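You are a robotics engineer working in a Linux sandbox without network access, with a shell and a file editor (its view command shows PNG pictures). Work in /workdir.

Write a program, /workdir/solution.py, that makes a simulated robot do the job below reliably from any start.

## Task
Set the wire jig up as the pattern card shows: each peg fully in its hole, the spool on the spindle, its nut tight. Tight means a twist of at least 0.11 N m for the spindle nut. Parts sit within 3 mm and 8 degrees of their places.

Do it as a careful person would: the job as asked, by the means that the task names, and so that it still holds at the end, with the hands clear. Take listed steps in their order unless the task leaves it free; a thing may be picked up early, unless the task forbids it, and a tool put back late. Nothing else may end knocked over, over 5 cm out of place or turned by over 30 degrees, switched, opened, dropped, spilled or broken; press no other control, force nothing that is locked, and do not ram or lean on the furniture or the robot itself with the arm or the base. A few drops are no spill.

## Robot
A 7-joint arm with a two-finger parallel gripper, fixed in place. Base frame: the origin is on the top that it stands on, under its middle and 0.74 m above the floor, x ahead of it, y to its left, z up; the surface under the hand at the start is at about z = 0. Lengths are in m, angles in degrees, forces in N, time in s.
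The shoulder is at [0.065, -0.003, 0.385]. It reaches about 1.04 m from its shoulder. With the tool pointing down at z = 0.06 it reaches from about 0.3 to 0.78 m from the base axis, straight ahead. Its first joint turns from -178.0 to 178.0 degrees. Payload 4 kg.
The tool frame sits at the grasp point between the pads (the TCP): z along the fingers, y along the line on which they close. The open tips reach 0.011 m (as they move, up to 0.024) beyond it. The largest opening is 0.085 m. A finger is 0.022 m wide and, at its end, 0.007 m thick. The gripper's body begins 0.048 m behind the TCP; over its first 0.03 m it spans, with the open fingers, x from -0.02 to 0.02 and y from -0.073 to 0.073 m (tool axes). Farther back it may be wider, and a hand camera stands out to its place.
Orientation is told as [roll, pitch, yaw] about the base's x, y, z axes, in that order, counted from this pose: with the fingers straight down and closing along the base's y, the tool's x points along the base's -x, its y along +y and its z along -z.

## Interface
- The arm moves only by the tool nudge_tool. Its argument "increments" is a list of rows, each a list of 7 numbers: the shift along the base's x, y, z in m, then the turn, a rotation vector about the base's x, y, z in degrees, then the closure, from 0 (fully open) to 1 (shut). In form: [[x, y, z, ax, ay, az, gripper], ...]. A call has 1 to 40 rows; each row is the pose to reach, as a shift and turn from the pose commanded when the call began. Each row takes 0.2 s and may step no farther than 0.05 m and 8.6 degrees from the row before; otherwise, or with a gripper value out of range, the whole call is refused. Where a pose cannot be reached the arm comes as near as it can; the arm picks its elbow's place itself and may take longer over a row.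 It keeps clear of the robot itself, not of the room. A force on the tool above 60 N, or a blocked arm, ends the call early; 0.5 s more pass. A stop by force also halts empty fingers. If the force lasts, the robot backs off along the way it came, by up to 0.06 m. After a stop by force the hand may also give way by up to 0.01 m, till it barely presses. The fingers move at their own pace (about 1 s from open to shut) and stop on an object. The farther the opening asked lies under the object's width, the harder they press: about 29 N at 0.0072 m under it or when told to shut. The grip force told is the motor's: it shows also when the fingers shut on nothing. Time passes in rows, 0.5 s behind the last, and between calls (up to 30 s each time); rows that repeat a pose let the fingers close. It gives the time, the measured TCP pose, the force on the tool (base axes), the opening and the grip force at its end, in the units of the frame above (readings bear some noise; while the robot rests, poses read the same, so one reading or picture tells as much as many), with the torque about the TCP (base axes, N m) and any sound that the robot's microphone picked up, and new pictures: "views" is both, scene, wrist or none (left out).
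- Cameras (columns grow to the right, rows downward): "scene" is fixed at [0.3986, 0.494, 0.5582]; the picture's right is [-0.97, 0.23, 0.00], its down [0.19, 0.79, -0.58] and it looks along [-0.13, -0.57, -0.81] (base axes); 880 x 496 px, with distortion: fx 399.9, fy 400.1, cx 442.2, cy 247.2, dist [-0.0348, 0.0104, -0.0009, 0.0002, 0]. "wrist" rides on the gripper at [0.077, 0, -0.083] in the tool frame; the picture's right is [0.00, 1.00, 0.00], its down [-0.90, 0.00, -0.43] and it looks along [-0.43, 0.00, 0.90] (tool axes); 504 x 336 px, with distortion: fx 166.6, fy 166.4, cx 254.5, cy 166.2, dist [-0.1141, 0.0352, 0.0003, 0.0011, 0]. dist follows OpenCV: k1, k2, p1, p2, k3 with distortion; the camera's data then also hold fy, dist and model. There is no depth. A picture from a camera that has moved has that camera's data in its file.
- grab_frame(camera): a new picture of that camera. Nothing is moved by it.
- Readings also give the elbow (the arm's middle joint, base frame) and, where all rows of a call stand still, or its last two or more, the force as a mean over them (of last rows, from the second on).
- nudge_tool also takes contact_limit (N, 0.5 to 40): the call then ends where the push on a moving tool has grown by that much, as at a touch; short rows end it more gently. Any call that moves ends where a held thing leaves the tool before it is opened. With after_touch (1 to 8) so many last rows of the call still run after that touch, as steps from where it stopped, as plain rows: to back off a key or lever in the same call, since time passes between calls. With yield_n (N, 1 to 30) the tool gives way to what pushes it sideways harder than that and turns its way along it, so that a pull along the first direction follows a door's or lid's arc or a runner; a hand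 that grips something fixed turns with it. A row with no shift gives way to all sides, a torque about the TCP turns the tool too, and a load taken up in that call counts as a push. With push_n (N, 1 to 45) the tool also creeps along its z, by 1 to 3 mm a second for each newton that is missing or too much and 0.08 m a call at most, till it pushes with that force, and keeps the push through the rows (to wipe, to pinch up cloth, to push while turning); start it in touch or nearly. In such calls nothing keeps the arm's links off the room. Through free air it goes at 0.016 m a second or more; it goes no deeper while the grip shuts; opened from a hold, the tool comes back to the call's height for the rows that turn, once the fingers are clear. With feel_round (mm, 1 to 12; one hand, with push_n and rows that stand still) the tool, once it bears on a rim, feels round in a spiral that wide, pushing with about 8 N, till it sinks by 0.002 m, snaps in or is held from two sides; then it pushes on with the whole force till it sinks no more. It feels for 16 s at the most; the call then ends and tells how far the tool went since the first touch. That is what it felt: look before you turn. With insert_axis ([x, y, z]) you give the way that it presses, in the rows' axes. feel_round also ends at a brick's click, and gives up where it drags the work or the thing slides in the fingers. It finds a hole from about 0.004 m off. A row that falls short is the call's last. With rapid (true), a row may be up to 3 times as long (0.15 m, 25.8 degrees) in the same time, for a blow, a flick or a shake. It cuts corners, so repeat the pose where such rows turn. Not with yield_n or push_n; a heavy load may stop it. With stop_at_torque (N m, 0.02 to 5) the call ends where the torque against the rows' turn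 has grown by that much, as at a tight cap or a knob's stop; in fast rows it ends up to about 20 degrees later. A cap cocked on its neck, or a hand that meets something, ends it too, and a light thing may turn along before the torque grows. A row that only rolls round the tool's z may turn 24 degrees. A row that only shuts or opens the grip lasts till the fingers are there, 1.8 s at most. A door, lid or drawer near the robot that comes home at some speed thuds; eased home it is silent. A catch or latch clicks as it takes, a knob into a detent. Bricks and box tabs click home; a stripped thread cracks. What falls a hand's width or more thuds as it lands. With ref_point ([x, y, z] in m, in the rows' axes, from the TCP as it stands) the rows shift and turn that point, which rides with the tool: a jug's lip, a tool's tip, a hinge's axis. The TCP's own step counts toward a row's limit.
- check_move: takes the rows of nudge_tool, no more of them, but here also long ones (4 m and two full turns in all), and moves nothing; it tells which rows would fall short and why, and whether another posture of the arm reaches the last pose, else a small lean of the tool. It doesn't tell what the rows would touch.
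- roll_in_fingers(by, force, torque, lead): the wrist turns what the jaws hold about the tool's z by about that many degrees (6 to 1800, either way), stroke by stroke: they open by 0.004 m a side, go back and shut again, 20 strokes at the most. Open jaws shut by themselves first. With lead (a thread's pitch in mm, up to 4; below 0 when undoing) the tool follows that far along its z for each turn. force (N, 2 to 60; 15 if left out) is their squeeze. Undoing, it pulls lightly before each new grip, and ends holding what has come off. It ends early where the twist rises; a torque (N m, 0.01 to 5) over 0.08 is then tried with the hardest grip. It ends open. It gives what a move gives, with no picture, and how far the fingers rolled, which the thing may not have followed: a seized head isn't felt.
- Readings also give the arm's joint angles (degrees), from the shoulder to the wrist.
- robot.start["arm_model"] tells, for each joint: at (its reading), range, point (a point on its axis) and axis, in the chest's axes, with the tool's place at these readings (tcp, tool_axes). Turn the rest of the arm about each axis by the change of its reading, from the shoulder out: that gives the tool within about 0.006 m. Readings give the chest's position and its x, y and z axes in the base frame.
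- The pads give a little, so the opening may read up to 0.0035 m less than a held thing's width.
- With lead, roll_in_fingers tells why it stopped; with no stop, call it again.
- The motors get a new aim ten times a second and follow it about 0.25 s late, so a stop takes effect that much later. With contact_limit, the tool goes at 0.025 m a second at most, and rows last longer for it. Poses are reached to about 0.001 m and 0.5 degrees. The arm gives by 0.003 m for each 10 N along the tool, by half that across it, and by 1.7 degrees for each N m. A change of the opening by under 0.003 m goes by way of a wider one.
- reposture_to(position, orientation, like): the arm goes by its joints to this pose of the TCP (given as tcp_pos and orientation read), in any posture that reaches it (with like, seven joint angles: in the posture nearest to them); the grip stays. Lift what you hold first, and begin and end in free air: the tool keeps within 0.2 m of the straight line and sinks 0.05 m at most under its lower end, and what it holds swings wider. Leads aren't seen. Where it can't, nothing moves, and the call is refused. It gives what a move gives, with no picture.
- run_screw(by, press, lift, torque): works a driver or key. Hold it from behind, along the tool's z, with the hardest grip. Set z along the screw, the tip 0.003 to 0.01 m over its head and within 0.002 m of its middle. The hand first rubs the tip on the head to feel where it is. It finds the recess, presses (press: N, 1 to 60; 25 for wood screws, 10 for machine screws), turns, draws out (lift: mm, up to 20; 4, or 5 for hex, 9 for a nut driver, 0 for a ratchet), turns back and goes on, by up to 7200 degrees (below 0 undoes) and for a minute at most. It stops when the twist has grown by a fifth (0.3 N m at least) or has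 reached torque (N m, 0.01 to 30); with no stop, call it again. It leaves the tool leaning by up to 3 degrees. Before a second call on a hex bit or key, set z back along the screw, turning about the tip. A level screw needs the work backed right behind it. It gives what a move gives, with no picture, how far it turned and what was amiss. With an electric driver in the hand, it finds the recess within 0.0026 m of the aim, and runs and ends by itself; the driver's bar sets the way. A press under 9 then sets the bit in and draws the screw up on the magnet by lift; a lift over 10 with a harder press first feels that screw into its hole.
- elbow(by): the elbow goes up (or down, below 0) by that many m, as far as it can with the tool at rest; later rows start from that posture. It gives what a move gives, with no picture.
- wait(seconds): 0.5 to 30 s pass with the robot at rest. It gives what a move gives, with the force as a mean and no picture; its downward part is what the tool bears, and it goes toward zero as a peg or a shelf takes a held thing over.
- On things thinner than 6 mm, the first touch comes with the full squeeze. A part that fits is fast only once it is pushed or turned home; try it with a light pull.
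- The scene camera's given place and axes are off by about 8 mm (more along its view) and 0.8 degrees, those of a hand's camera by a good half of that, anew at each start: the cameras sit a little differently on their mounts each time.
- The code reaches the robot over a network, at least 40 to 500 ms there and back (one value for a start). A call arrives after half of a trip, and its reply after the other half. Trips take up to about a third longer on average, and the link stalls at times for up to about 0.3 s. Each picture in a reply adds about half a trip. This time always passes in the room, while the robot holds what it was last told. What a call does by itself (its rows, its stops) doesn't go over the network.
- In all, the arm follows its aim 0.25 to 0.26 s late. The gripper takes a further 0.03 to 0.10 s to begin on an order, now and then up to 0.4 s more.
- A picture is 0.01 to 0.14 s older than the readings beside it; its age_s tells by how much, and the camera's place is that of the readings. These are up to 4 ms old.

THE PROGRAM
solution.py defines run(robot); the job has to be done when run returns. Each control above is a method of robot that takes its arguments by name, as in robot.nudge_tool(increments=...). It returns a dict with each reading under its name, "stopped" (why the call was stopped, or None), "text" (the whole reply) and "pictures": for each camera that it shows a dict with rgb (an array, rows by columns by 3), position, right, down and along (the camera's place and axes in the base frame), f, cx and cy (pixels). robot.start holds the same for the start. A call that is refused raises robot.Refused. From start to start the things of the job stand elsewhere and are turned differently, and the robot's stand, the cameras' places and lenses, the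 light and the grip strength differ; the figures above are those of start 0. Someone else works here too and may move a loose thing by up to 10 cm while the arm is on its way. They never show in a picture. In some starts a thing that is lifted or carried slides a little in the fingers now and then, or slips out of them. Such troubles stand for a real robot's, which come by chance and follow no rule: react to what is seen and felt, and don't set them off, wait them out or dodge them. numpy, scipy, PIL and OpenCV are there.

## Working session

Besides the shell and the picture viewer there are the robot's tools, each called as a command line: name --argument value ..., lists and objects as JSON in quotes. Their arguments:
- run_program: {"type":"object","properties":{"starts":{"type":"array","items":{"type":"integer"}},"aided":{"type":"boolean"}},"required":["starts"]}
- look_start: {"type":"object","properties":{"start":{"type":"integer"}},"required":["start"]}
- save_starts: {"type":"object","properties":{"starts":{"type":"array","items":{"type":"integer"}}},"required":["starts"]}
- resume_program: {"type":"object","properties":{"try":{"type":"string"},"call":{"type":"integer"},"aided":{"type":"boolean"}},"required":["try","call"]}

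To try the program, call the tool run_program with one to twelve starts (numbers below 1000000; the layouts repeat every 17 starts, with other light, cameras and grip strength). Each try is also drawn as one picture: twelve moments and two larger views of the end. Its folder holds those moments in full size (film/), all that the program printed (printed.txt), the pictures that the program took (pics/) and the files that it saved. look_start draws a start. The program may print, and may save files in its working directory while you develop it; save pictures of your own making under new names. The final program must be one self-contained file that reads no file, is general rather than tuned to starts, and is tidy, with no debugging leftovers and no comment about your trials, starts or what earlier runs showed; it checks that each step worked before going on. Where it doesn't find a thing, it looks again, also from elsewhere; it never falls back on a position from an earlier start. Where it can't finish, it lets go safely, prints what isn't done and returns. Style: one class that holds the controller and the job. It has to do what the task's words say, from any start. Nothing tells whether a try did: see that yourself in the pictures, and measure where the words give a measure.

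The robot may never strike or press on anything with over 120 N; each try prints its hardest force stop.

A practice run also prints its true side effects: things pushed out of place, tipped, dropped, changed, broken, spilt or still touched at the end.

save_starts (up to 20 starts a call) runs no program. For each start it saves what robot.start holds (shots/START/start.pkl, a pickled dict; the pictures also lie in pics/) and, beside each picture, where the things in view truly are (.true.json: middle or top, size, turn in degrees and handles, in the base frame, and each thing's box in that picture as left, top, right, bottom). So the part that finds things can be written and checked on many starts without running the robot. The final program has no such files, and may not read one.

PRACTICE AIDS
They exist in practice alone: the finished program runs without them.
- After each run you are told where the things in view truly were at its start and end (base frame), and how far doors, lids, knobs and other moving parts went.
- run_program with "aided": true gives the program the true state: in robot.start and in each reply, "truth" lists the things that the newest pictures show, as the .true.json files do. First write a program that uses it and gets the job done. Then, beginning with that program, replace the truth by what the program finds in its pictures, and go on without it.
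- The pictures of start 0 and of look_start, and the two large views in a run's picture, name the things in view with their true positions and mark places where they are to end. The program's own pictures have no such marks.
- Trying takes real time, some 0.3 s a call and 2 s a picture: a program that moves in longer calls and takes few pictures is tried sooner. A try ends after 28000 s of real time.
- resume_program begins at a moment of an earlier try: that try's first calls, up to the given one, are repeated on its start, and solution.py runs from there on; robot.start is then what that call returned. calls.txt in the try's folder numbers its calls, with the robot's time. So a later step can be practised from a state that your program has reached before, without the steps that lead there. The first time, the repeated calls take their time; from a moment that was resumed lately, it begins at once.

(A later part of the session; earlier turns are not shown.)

View /tmp/m0.png

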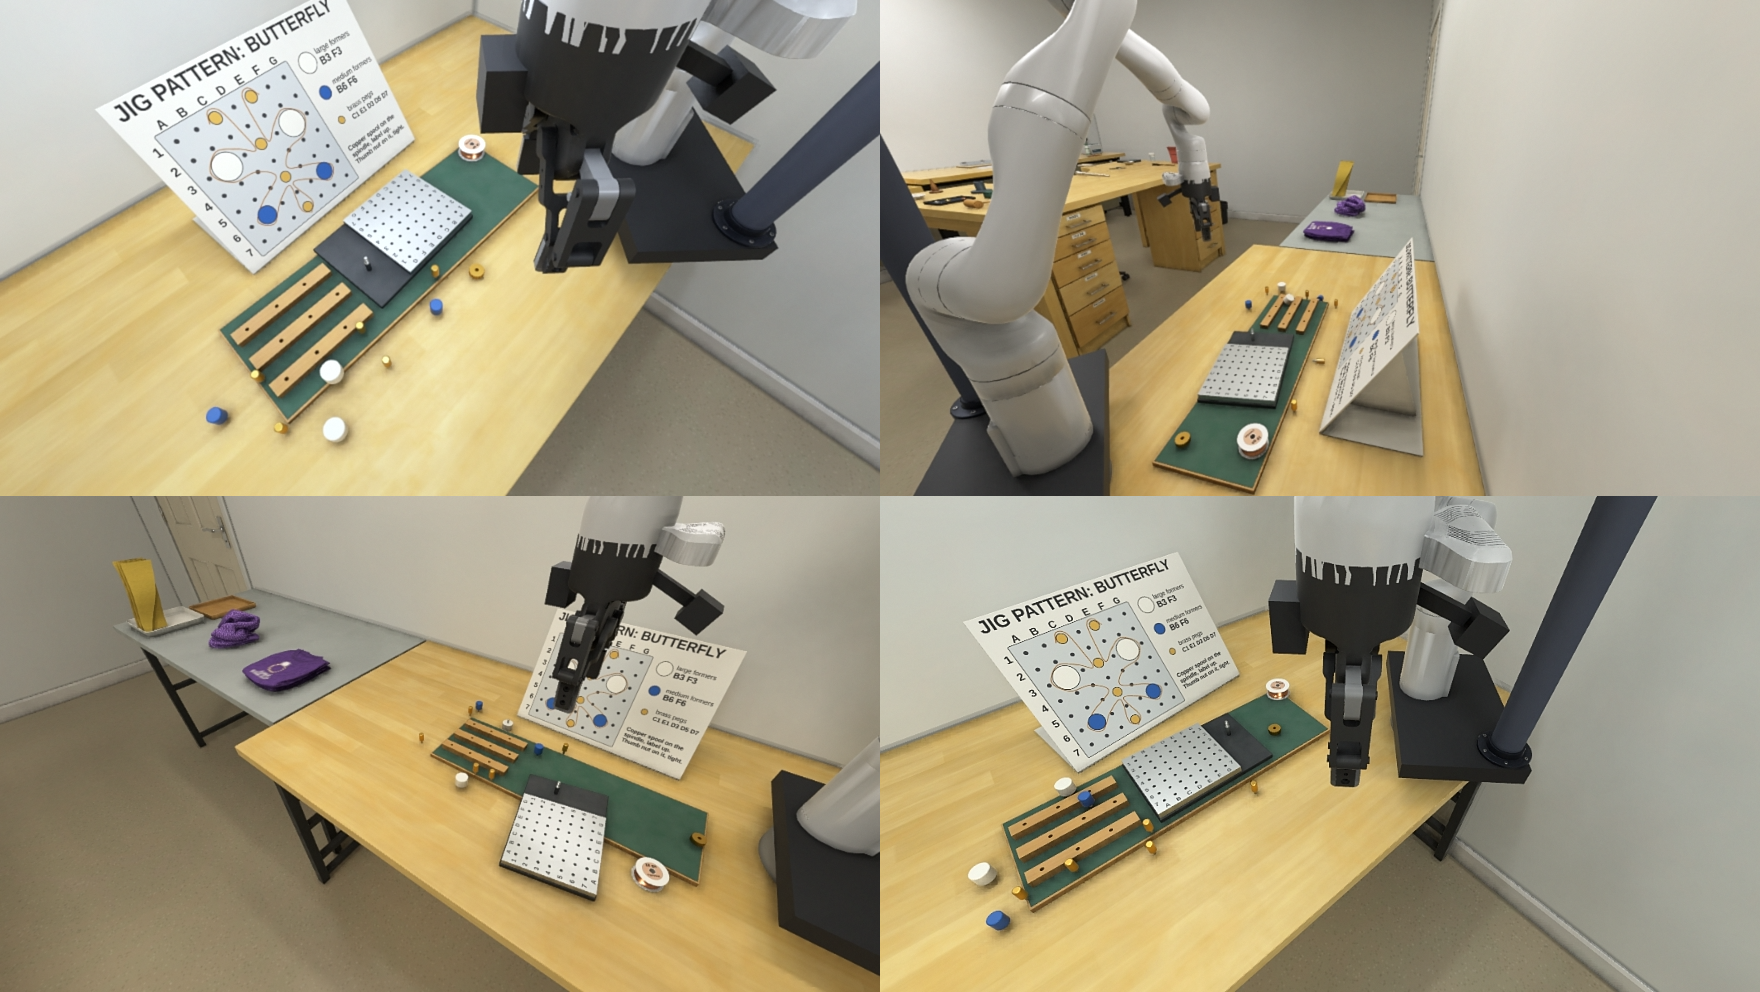

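View /tmp/m1.png

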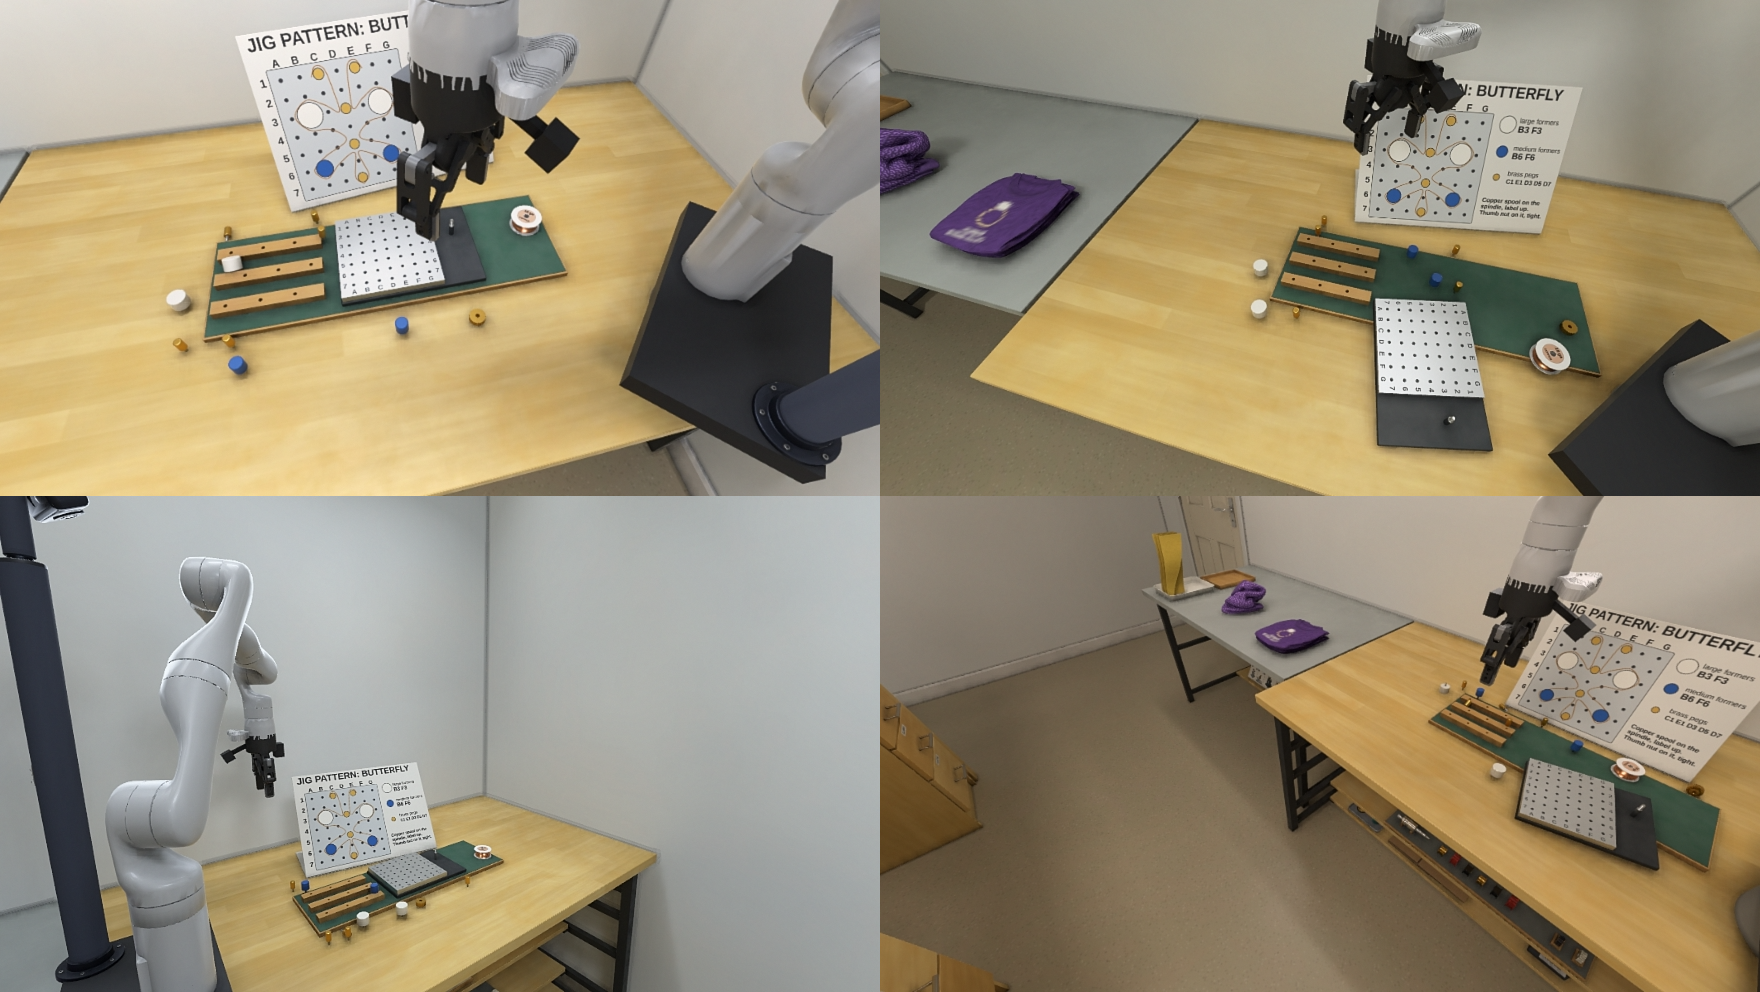

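View /tmp/m2.png

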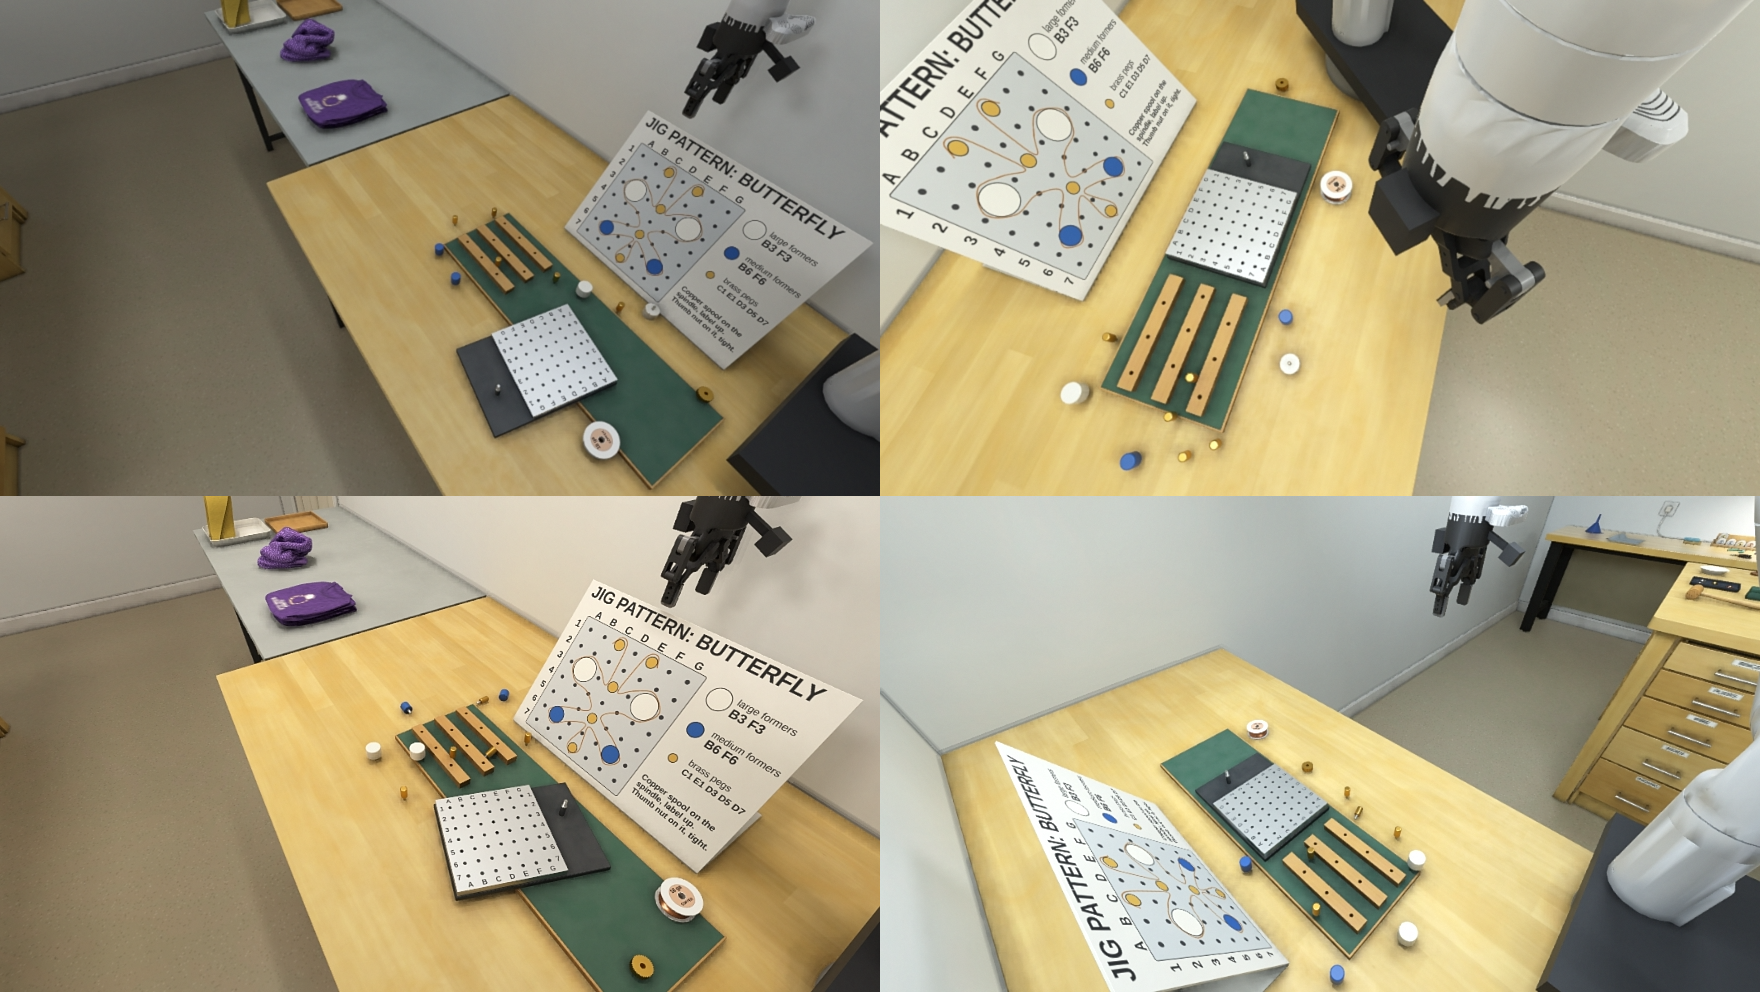

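View /tmp/m3.png

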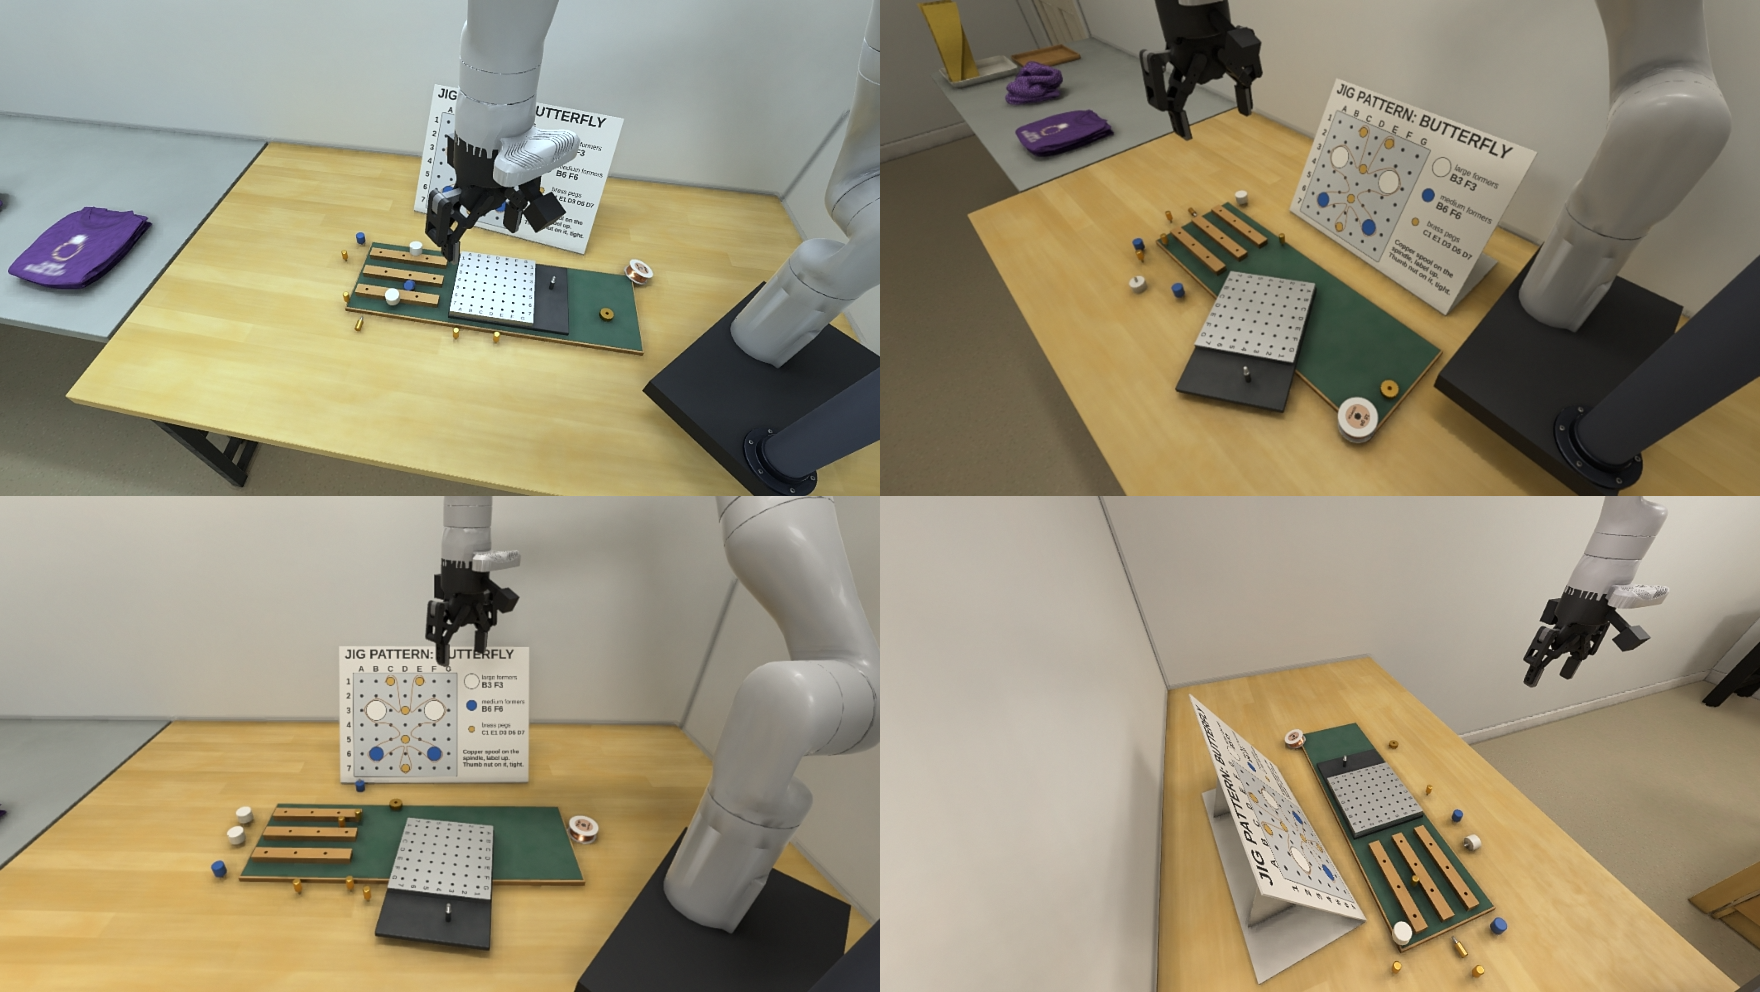

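```bash
cd /workdir; mkdir -p dev; cat > dev/base.py <<'EOF'
import numpy as np, pickle, time, cv2
from scipy.spatial.transform import Rotation as Rot
R0=np.diag([-1.,1,-1])
def rmat(o): return Rot.from_euler('xyz',o,degrees=True).as_matrix()@R0
def rv(v): return Rot.from_rotvec(v,degrees=True).as_matrix()
class X:
    def __init__(s,robot):
        s.r=robot; s.last=robot.start; s.g=0; s.log=[]
    def pose(s): return np.array(s.last['tcp_pos']),rmat(s.last['orientation'])
    def go(s,p,R=None,g=None,step=0.04,astep=8,hold=1,**kw):
        p0,Ra=s.pose()
        if R is None: R=Ra
        if g is not None: s.g=g
        d=np.array(p)-p0; w=Rot.from_matrix(R@Ra.T).as_rotvec(degrees=True)
        n=int(max(1,np.ceil(np.linalg.norm(d)/step),np.ceil(np.linalg.norm(w)/astep)))
        rows=[list(map(float,[*(d*k/n),*(w*k/n),s.g])) for k in range(1,n+1)]
        rows+= [rows[-1]]*hold
        t=time.time()
        s.last=s.r.nudge_tool(increments=rows,**kw)
        print('go',np.round(p,4),'->',s.last['tcp_pos'],s.last['orientation'],s.last['stopped'],'F',s.last['ft_force'],'w',s.last['gripper_width'],'clk',s.last['clock'],'real %.1f'%(time.time()-t))
        return s.last
    def snap(s,cam='wrist',tag=''):
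        t=time.time()
        r=s.r.grab_frame(camera=cam)
        s.log.append((tag,cam,dict(s.last),r))
        print('snap',len(s.log)-1,tag,'real %.1f'%(time.time()-t))
        return r
    def save(s,name='log.pkl'):
        pickle.dump(s.log,open(name,'wb'))
EOF
cat > dev/e1.py <<'EOF'
def run(robot):
    x=X(robot)
    print(robot.start.get('truth'))
    print([a for a in dir(robot) if not a.startswith('_')])
    r=x.go([0.40,0.25,0.30],rmat([0,0,0]))
    print(r['text']); print(r.keys())
    r=x.snap(tag='a'); print(r['text']); print(r.keys()); print(r.get('truth'))
    x.snap('scene')
    x.go([0.45,0.16,0.16],rmat([0,0,0])); x.snap()
    x.go([0.45,0.14,0.10],rmat([0,0,0])); x.snap()
    x.go([0.45,0.14,0.10],rmat([0,0,-45])); x.snap()
    x.go([0.45,0.14,0.10],rmat([0,0,-90])); x.snap(); x.snap('scene')
    x.go([0.45,0.14,0.10],rmat([0,0,0]))
    x.go([0.465,0.322,0.10],rmat([0,0,0])); x.snap()
    x.go([0.493,0.343,0.06],rmat([0,0,0])); x.snap()
    x.go([0.493,0.343,0.06],rmat([0,0,0]),g=0.7,hold=4); x.snap()
    x.go([0.493,0.343,0.06],rmat([0,0,0]),g=1,hold=4); x.snap();x.snap('scene')
    x.go([0.66,0.30,0.10],rmat([0,0,0]),g=0); x.snap()
    x.go([0.66,0.30,0.07],rmat([0,0,0]),g=0); x.snap()
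    x.go([0.35,0.20,0.10],rmat([0,0,0]),g=0); x.snap()
    x.go([0.33,0.16,0.06],rmat([0,0,0]),g=0); x.snap()
    x.go([0.30,0.12,0.10],rmat([0,0,0]),g=0); x.snap()
    r=robot.check_move(increments=[[-0.07,-0.02,-0.07,0,0,0,0]]); print(r)
    r=robot.check_move(increments=[[0.55,0.1,-0.07,0,0,0,0]]); print(r)
    x.save()
EOF
cat dev/base.py dev/e1.py > solution.py
```

```text
(no output)
```

run_program --starts '[0]' --aided true

```text
start 0: the program ran to its end; ended at 29 s after 34 calls; force stops 0; side effects: none; picture: runs/002_start0/film.png
truly, at the start (base frame, m): wire jig middle [0.454, 0.12, 0.035], turned -135.0 degrees; large former middle [0.351, 0.217, 0.016], turned -10.0 degrees; large former middle [0.691, 0.192, 0.016], turned -115.0 degrees; medium former middle [0.465, 0.322, 0.016], turned 102.0 degrees; medium former middle [0.723, 0.33, 0.016], turned -92.0 degrees; brass peg middle [0.493, 0.343, 0.016], turned 151.0 degrees; brass peg middle [0.675, 0.319, 0.03], turned -6.0 degrees; brass peg middle [0.419, 0.252, 0.016], turned -59.0 degrees; brass peg middle [0.742, 0.224, 0.016], turned 157.0 degrees; brass peg middle [0.555, 0.374, 0.016], turned 168.0 degrees; copper spool middle [0.23, 0.098, 0.011], turned -115.0 degrees; spindle nut middle [0.323, 0.152, 0.007], turned -47.0 degrees
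truly, at the end (base frame, m): wire jig middle [0.454, 0.12, 0.035], turned -135.0 degrees; large former middle [0.351, 0.217, 0.016], turned -10.0 degrees; large former middle [0.691, 0.192, 0.016], turned -115.0 degrees; medium former middle [0.465, 0.322, 0.016], turned 102.0 degrees; medium former middle [0.723, 0.33, 0.016], turned -92.0 degrees; brass peg middle [0.493, 0.343, 0.016], turned 151.0 degrees; brass peg middle [0.675, 0.319, 0.03], turned -6.0 degrees; brass peg middle [0.419, 0.252, 0.016], turned -59.0 degrees; brass peg middle [0.742, 0.224, 0.016], turned 157.0 degrees; brass peg middle [0.555, 0.374, 0.016], turned 168.0 degrees; copper spool middle [0.23, 0.098, 0.011], turned -115.0 degrees; spindle nut middle [0.323, 0.152, 0.007], turned -47.0 degrees; jig parts board middle [0.478, 0.144, 0.013], turned -135.0 degrees; jig pattern card middle [0.635, -0.016, 0.133], turned -137.0 degrees
 0.133], 'size': [0.42, 0.193, 0.265], 'yaw': -137.0, 'tilt': 0, 'foot_top_z': [0.0, 0.265]}], 'pictures': {}}
{'stopped': None, 'text': 'would fall short: row 1 (row 1: joint 4 at its end (1 is at the shoulder); short by 0.088 m and 0.0 degrees; no clear posture reaches the last pose from here; it does with the tool turned by [0.0, -30.0, 0.0] degrees about the base axes)', 'would fall short': 'row 1 (row 1: joint 4 at its end (1 is at the shoulder); short by 0.088 m and 0.0 degrees; no clear posture reaches the last pose from here; it does with the tool turned by [0.0, -30.0, 0.0] degrees about the base axes)', 'truth': [{'name': 'wire jig', 'centre': [0.454, 0.12, 0.035], 'size': [0.233, 0.166, 0.046], 'yaw': -135.0, 'tilt': 0, 'foot_top_z': [0.012, 0.058]}, {'name': 'large former', 'centre': [0.351, 0.217, 0.016], 'size': [0.028, 0.028, 0.031], 'yaw':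 -10.0, 'tilt': 0, 'foot_top_z': [0.0, 0.031]}, {'name': 'large former', 'centre': [0.691, 0.192, 0.016], 'size': [0.028, 0.028, 0.031], 'yaw': -115.0, 'tilt': 180, 'foot_top_z': [0.0, 0.031]}, {'name': 'medium former', 'centre': [0.465, 0.322, 0.016], 'size': [0.02, 0.02, 0.031], 'yaw': 102.0, 'tilt': 0, 'foot_top_z': [0.0, 0.031]}, {'name': 'medium former', 'centre': [0.723, 0.33, 0.016], 'size': [0.02, 0.02, 0.031], 'yaw': -92.0, 'tilt': 0, 'foot_top_z': [0.0, 0.031]}, {'name': 'brass peg', 'centre': [0.675, 0.319, 0.03], 'size': [0.012, 0.012, 0.031], 'yaw': -6.0, 'tilt': 10, 'foot_top_z': [0.013, 0.046]}, {'name': 'brass peg', 'centre': [0.419, 0.252, 0.016], 'size': [0.012, 0.012, 0.031], 'yaw': -59.0, 'tilt': 0, 'foot_top_z': [0.0, 0.031]}, {'name': 'brass peg', 'centre': [0.742, 0.224, 0.016], 'size': [0.012, 0.012, 0.031], 'yaw': 157.0, 'tilt': 0, 'foot_top_z': [0.0, 0.031]}, {'name': 'brass peg', 'centre': [0.555, 0.374, 0.016], 'size': [0.012, 0.012, 0.031], 'yaw': 168.0, 'tilt': 0, 'foot_top_z': [0.0, 0.031]}, {'name': 'copper spool', 'centre': [0.23, 0.098, 0.011], 'size': [0.054, 0.054, 0.022], 'yaw': -115.0, 'tilt': 0, 'foot_top_z': [0.0, 0.023]}, {'name': 'spindle nut', 'centre': [0.323, 0.152, 0.007], 'size': [0.025, 0.025, 0.014], 'yaw': -47.0, 'tilt': 0, 'foot_top_z': [0.0, 0.014]}, {'name': 'jig parts board', 'centre': [0.478, 0.144, 0.013], 'size': [0.58, 0.19, 0.026], 'yaw': -135.0, 'tilt': 0, 'foot_top_z': [0.0, 0.026]}, {'name': 'jig pattern card', 'centre': [0.635, -0.016, 0.133], 'size': [0.42, 0.193, 0.265], 'yaw': -137.0, 'tilt': 0, 'foot_top_z': [0.0, 0.265]}], 'pictures': {}}
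```

```bash
cd /workdir; ls -R runs/002_start0 | head -80; cut -c1-400 runs/002_start0/printed.txt; cat runs/002_start0/calls.txt | head -10
```

```text
runs/002_start0:
calls.txt
film
film.png
log.pkl
pics
printed.txt
solution.py

runs/002_start0/film:
00_0s.png
01_2s.png
02_2s.png
03_8s.png
04_10s.png
05_10s.png
06_15s.png
07_15s.png
08_20s.png
09_26s.png
10_26s.png
11_29s.png

runs/002_start0/pics:
000_scene.json
000_scene.png
000_wrist.json
000_wrist.png
002_wrist.json
002_wrist.png
003_scene.json
003_scene.png
005_wrist.json
005_wrist.png
007_wrist.json
007_wrist.png
010_wrist.json
010_wrist.png
012_wrist.json
012_wrist.png
013_scene.json
013_scene.png
017_wrist.json
017_wrist.png
019_wrist.json
019_wrist.png
021_wrist.json
021_wrist.png
023_wrist.json
023_wrist.png
024_scene.json
024_scene.png
026_wrist.json
026_wrist.png
028_wrist.json
028_wrist.png
031_wrist.json
031_wrist.png
033_wrist.json
033_wrist.png
035_wrist.json
035_wrist.png
[{'name': 'wire jig', 'centre': [0.454, 0.12, 0.035], 'size': [0.233, 0.166, 0.046], 'yaw': -135.0, 'tilt': 0, 'foot_top_z': [0.012, 0.058]}, {'name': 'large former', 'centre': [0.351, 0.217, 0.016], 'size': [0.028, 0.028, 0.031], 'yaw': -10.0, 'tilt': 0, 'foot_top_z': [0.0, 0.031]}, {'name': 'large former', 'centre': [0.691, 0.192, 0.016], 'size': [0.028, 0.028, 0.031], 'yaw': -115.0, 'tilt': 180
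['Refused', 'start']
go [0.4  0.25 0.3 ] -> [0.3994, 0.2493, 0.3001] [0.1, 0.0, 0.0] None F [-0.2, -0.4, 0.4] w 0.0853 clk 2.2 real 1.8
clock: 2.2
tcp_pos: [0.3994, 0.2493, 0.3001]
orientation: [0.1, 0.0, 0.0]
ft_force: [-0.2, -0.4, 0.4]
moment: [0.01, 0.01, 0.0]
gripper_width: 0.0853
gripper_force: 0.1
joint angles: [32.0, 21.7, -5.5, 100.3, 2.3, 58.0, 141.6]
elbow: [0.1966, 0.0774, 0.7754]
joints allow a turn about the tool's z of: [360.0, -100.0]
chest position: [0.0, -0.0001, 0.385]
chest axes: [[1.0, -0.0001, 0.0], [0.0001, 1.0, 0.0], [0.0, 0.0, 1.0]]
dict_keys(['stopped', 'text', 'clock', 'tcp_pos', 'orientation', 'ft_force', 'moment', 'gripper_width', 'gripper_force', 'joint angles', 'elbow', "joints allow a turn about the tool's z of", 'chest position', 'chest axes', 'truth', 'pictures'])
snap 0 a real 1.6
taken
dict_keys(['stopped', 'text', 'taken', 'truth', 'pictures'])
[{'name': 'wire jig', 'centre': [0.454, 0.12, 0.035], 'size': [0.233, 0.166, 0.046], 'yaw': -135.0, 'tilt': 0, 'foot_top_z': [0.012, 0.058]}, {'name': 'large former', 'centre': [0.351, 0.217, 0.016], 'size': [0.028, 0.028, 0.031], 'yaw': -10.0, 'tilt': 0, 'foot_top_z': [0.0, 0.031]}, {'name': 'large former', 'centre': [0.691, 0.192, 0.016], 'size': [0.028, 0.028, 0.031], 'yaw': -115.0, 'tilt': 180
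snap 1  real 1.9
go [0.45 0.16 0.16] -> [0.45, 0.1596, 0.1599] [0.0, 0.1, -0.1] None F [-1.5, 0.4, -0.1] w 0.0853 clk 4.3 real 1.5
snap 2  real 1.3
go [0.45 0.14 0.1 ] -> [0.4511, 0.141, 0.1002] [0.0, 0.0, 0.0] None F [0.0, 0.3, 0.0] w 0.0853 clk 5.6 real 1.1
snap 3  real 1.4
go [0.45 0.14 0.1 ] -> [0.4495, 0.1403, 0.0997] [-0.1, 0.0, -45.0] None F [-0.9, 0.8, 0.7] w 0.0853 clk 7.7 real 1.4
snap 4  real 1.6
go [0.45 0.14 0.1 ] -> [0.4498, 0.1401, 0.0997] [-0.2, 0.0, -89.7] None F [-0.3, 0.1, -0.3] w 0.0853 clk 9.8 real 1.5
snap 5  real 1.2
snap 6  real 1.8
go [0.45 0.14 0.1 ] -> [0.4501, 0.1403, 0.1007] [0.1, -0.2, -0.3] None F [-0.4, -0.1, -0.8] w 0.0853 clk 13.3 real 2.6
go [0.465 0.322 0.1  ] -> [0.4643, 0.3225, 0.0997] [0.0, -0.2, 0.1] None F [0.3, -0.3, -0.2] w 0.0853 clk 15.1 real 1.4
snap 7  real 1.9
go [0.493 0.343 0.06 ] -> [0.4936, 0.3421, 0.0595] [0.2, 0.4, 0.1] None F [0.1, 0.2, -0.6] w 0.0853 clk 16.4 real 1.0
snap 8  real 1.1
go [0.493 0.343 0.06 ] -> [0.4935, 0.3429, 0.0606] [0.1, -0.1, 0.1] None F [-0.2, -0.4, -0.2] w 0.0258 clk 18.1 real 1.3
snap 9  real 1.2
go [0.493 0.343 0.06 ] -> [0.4933, 0.3427, 0.0595] [0.1, -0.1, 0.1] None F [-0.5, -0.4, -0.1] w 0.0001 clk 19.9 real 1.3
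snap 10  real 1.3
snap 11  real 1.6
go [0.66 0.3  0.1 ] -> [0.6594, 0.2992, 0.1008] [-0.2, 0.1, -0.2] None F [-0.8, -0.1, 0.5] w 0.085 clk 21.9 real 1.4
snap 12  real 1.2
go [0.66 0.3  0.07] -> [0.6589, 0.3001, 0.0689] [-0.3, 0.1, -0.2] None F [0.2, 1.6, -0.1] w 0.085 clk 23.1 real 0.7
snap 13  real 1.0
go [0.35 0.2  0.1 ] -> [0.3506, 0.2001, 0.1021] [0.0, -0.2, -0.2] None F [0.3, -0.5, -0.7] w 0.085 clk 25.8 real 1.9
snap 14  real 1.6
go [0.33 0.16 0.06] -> [0.3287, 0.1601, 0.0593] [-0.1, -0.1, 0.3] None F [-0.2, 0.3, 0.5] w 0.085 clk 27.1 real 0.9
snap 15  real 1.1
go [0.3  0.12 0.1 ] -> [0.3003, 0.1207, 0.0996] [0.2, 0.2, -0.2] None F [0.4, 0.6, 0.2] w 0.085 clk 28.4 real 0.9
snap 16  real 1.1
{'stopped': None, 'text': 'would fall short: row 1 (row 1: joint 4, 7 at its end (1 is at the shoulder); short by 0.046 m and 2.0 degrees; no clear posture reaches the last pose from here; it does with the tool turned by [-15.0, 0.0, 0.0] degrees about the base axes)', 'would fall short': 'row 1 (row 1: joint 4, 7 at its end (1 is at the shoulder); short by 0.046 m and 2.0 degrees; no clear postur
{'stopped': None, 'text': 'would fall short: row 1 (row 1: joint 4 at its end (1 is at the shoulder); short by 0.088 m and 0.0 degrees; no clear posture reaches the last pose from here; it does with the tool turned by [0.0, -30.0, 0.0] degrees about the base axes)', 'would fall short': 'row 1 (row 1: joint 4 at its end (1 is at the shoulder); short by 0.088 m and 0.0 degrees; no clear posture reac
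1 2.2 s nudge_tool
2 2.3 s grab_frame
3 2.4 s grab_frame
4 4.3 s nudge_tool
5 4.4 s grab_frame
6 5.6 s nudge_tool
7 5.7 s grab_frame
8 7.7 s nudge_tool
9 7.8 s grab_frame
10 9.8 s nudge_tool
```

View /workdir/runs/002_start0/film.png

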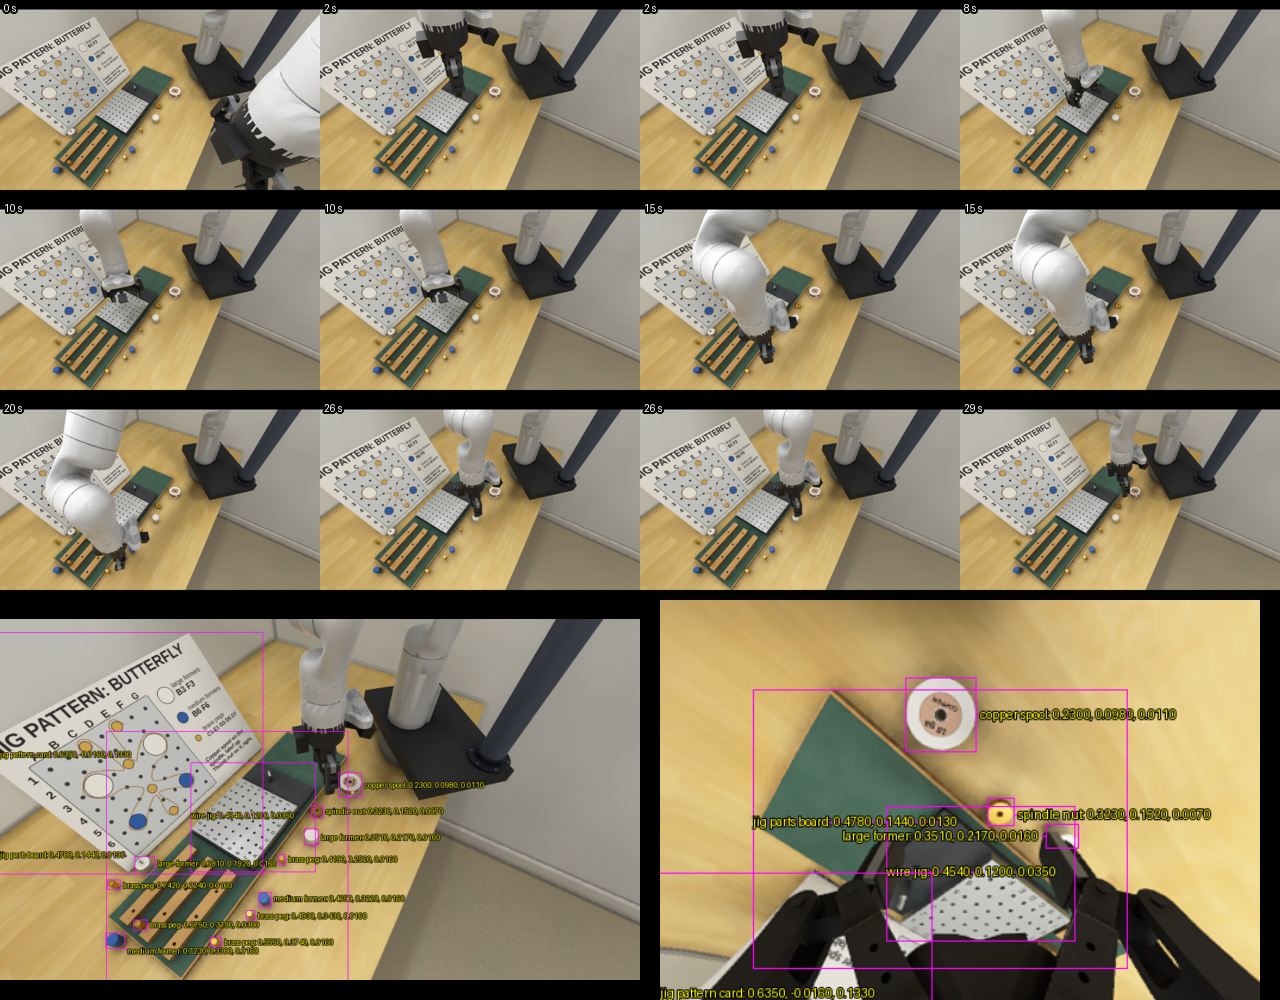

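```bash
cd /workdir; cat > dev/mont.py <<'EOF'
import sys,cv2,numpy as np
def mont(ims,cols,out,scale=1):
    ims=[cv2.resize(i,None,fx=scale,fy=scale,interpolation=cv2.INTER_CUBIC) if scale!=1 else i for i in ims]
    h=max(i.shape[0] for i in ims); w=max(i.shape[1] for i in ims)
    rows=(len(ims)+cols-1)//cols
    M=np.zeros((rows*h,cols*w,3),np.uint8)
    for k,i in enumerate(ims):
        M[k//cols*h:k//cols*h+i.shape[0],k%cols*w:k%cols*w+i.shape[1]]=i
    cv2.imwrite(out,M)
if __name__=='__main__':
    out,cols,scale=sys.argv[1],int(sys.argv[2]),float(sys.argv[3])
    ims=[]
    for f in sys.argv[4:]:
        i=cv2.imread(f); cv2.putText(i,f.split('/')[-1][:-4],(3,12),0,0.4,(0,0,255),1); ims.append(i)
    mont(ims,cols,out,scale)
EOF
cd runs/002_start0/pics; python3 ../../../dev/mont.py /tmp/a.png 2 1.8 002_wrist.png 005_wrist.png 007_wrist.png 010_wrist.png; python3 ../../../dev/mont.py /tmp/b.png 2 1.8 017_wrist.png 019_wrist.png 021_wrist.png 023_wrist.png;  python3 ../../../dev/mont.py /tmp/c.png 2 1.8 026_wrist.png 028_wrist.png 031_wrist.png 033_wrist.png
```

```text
(no output)
```

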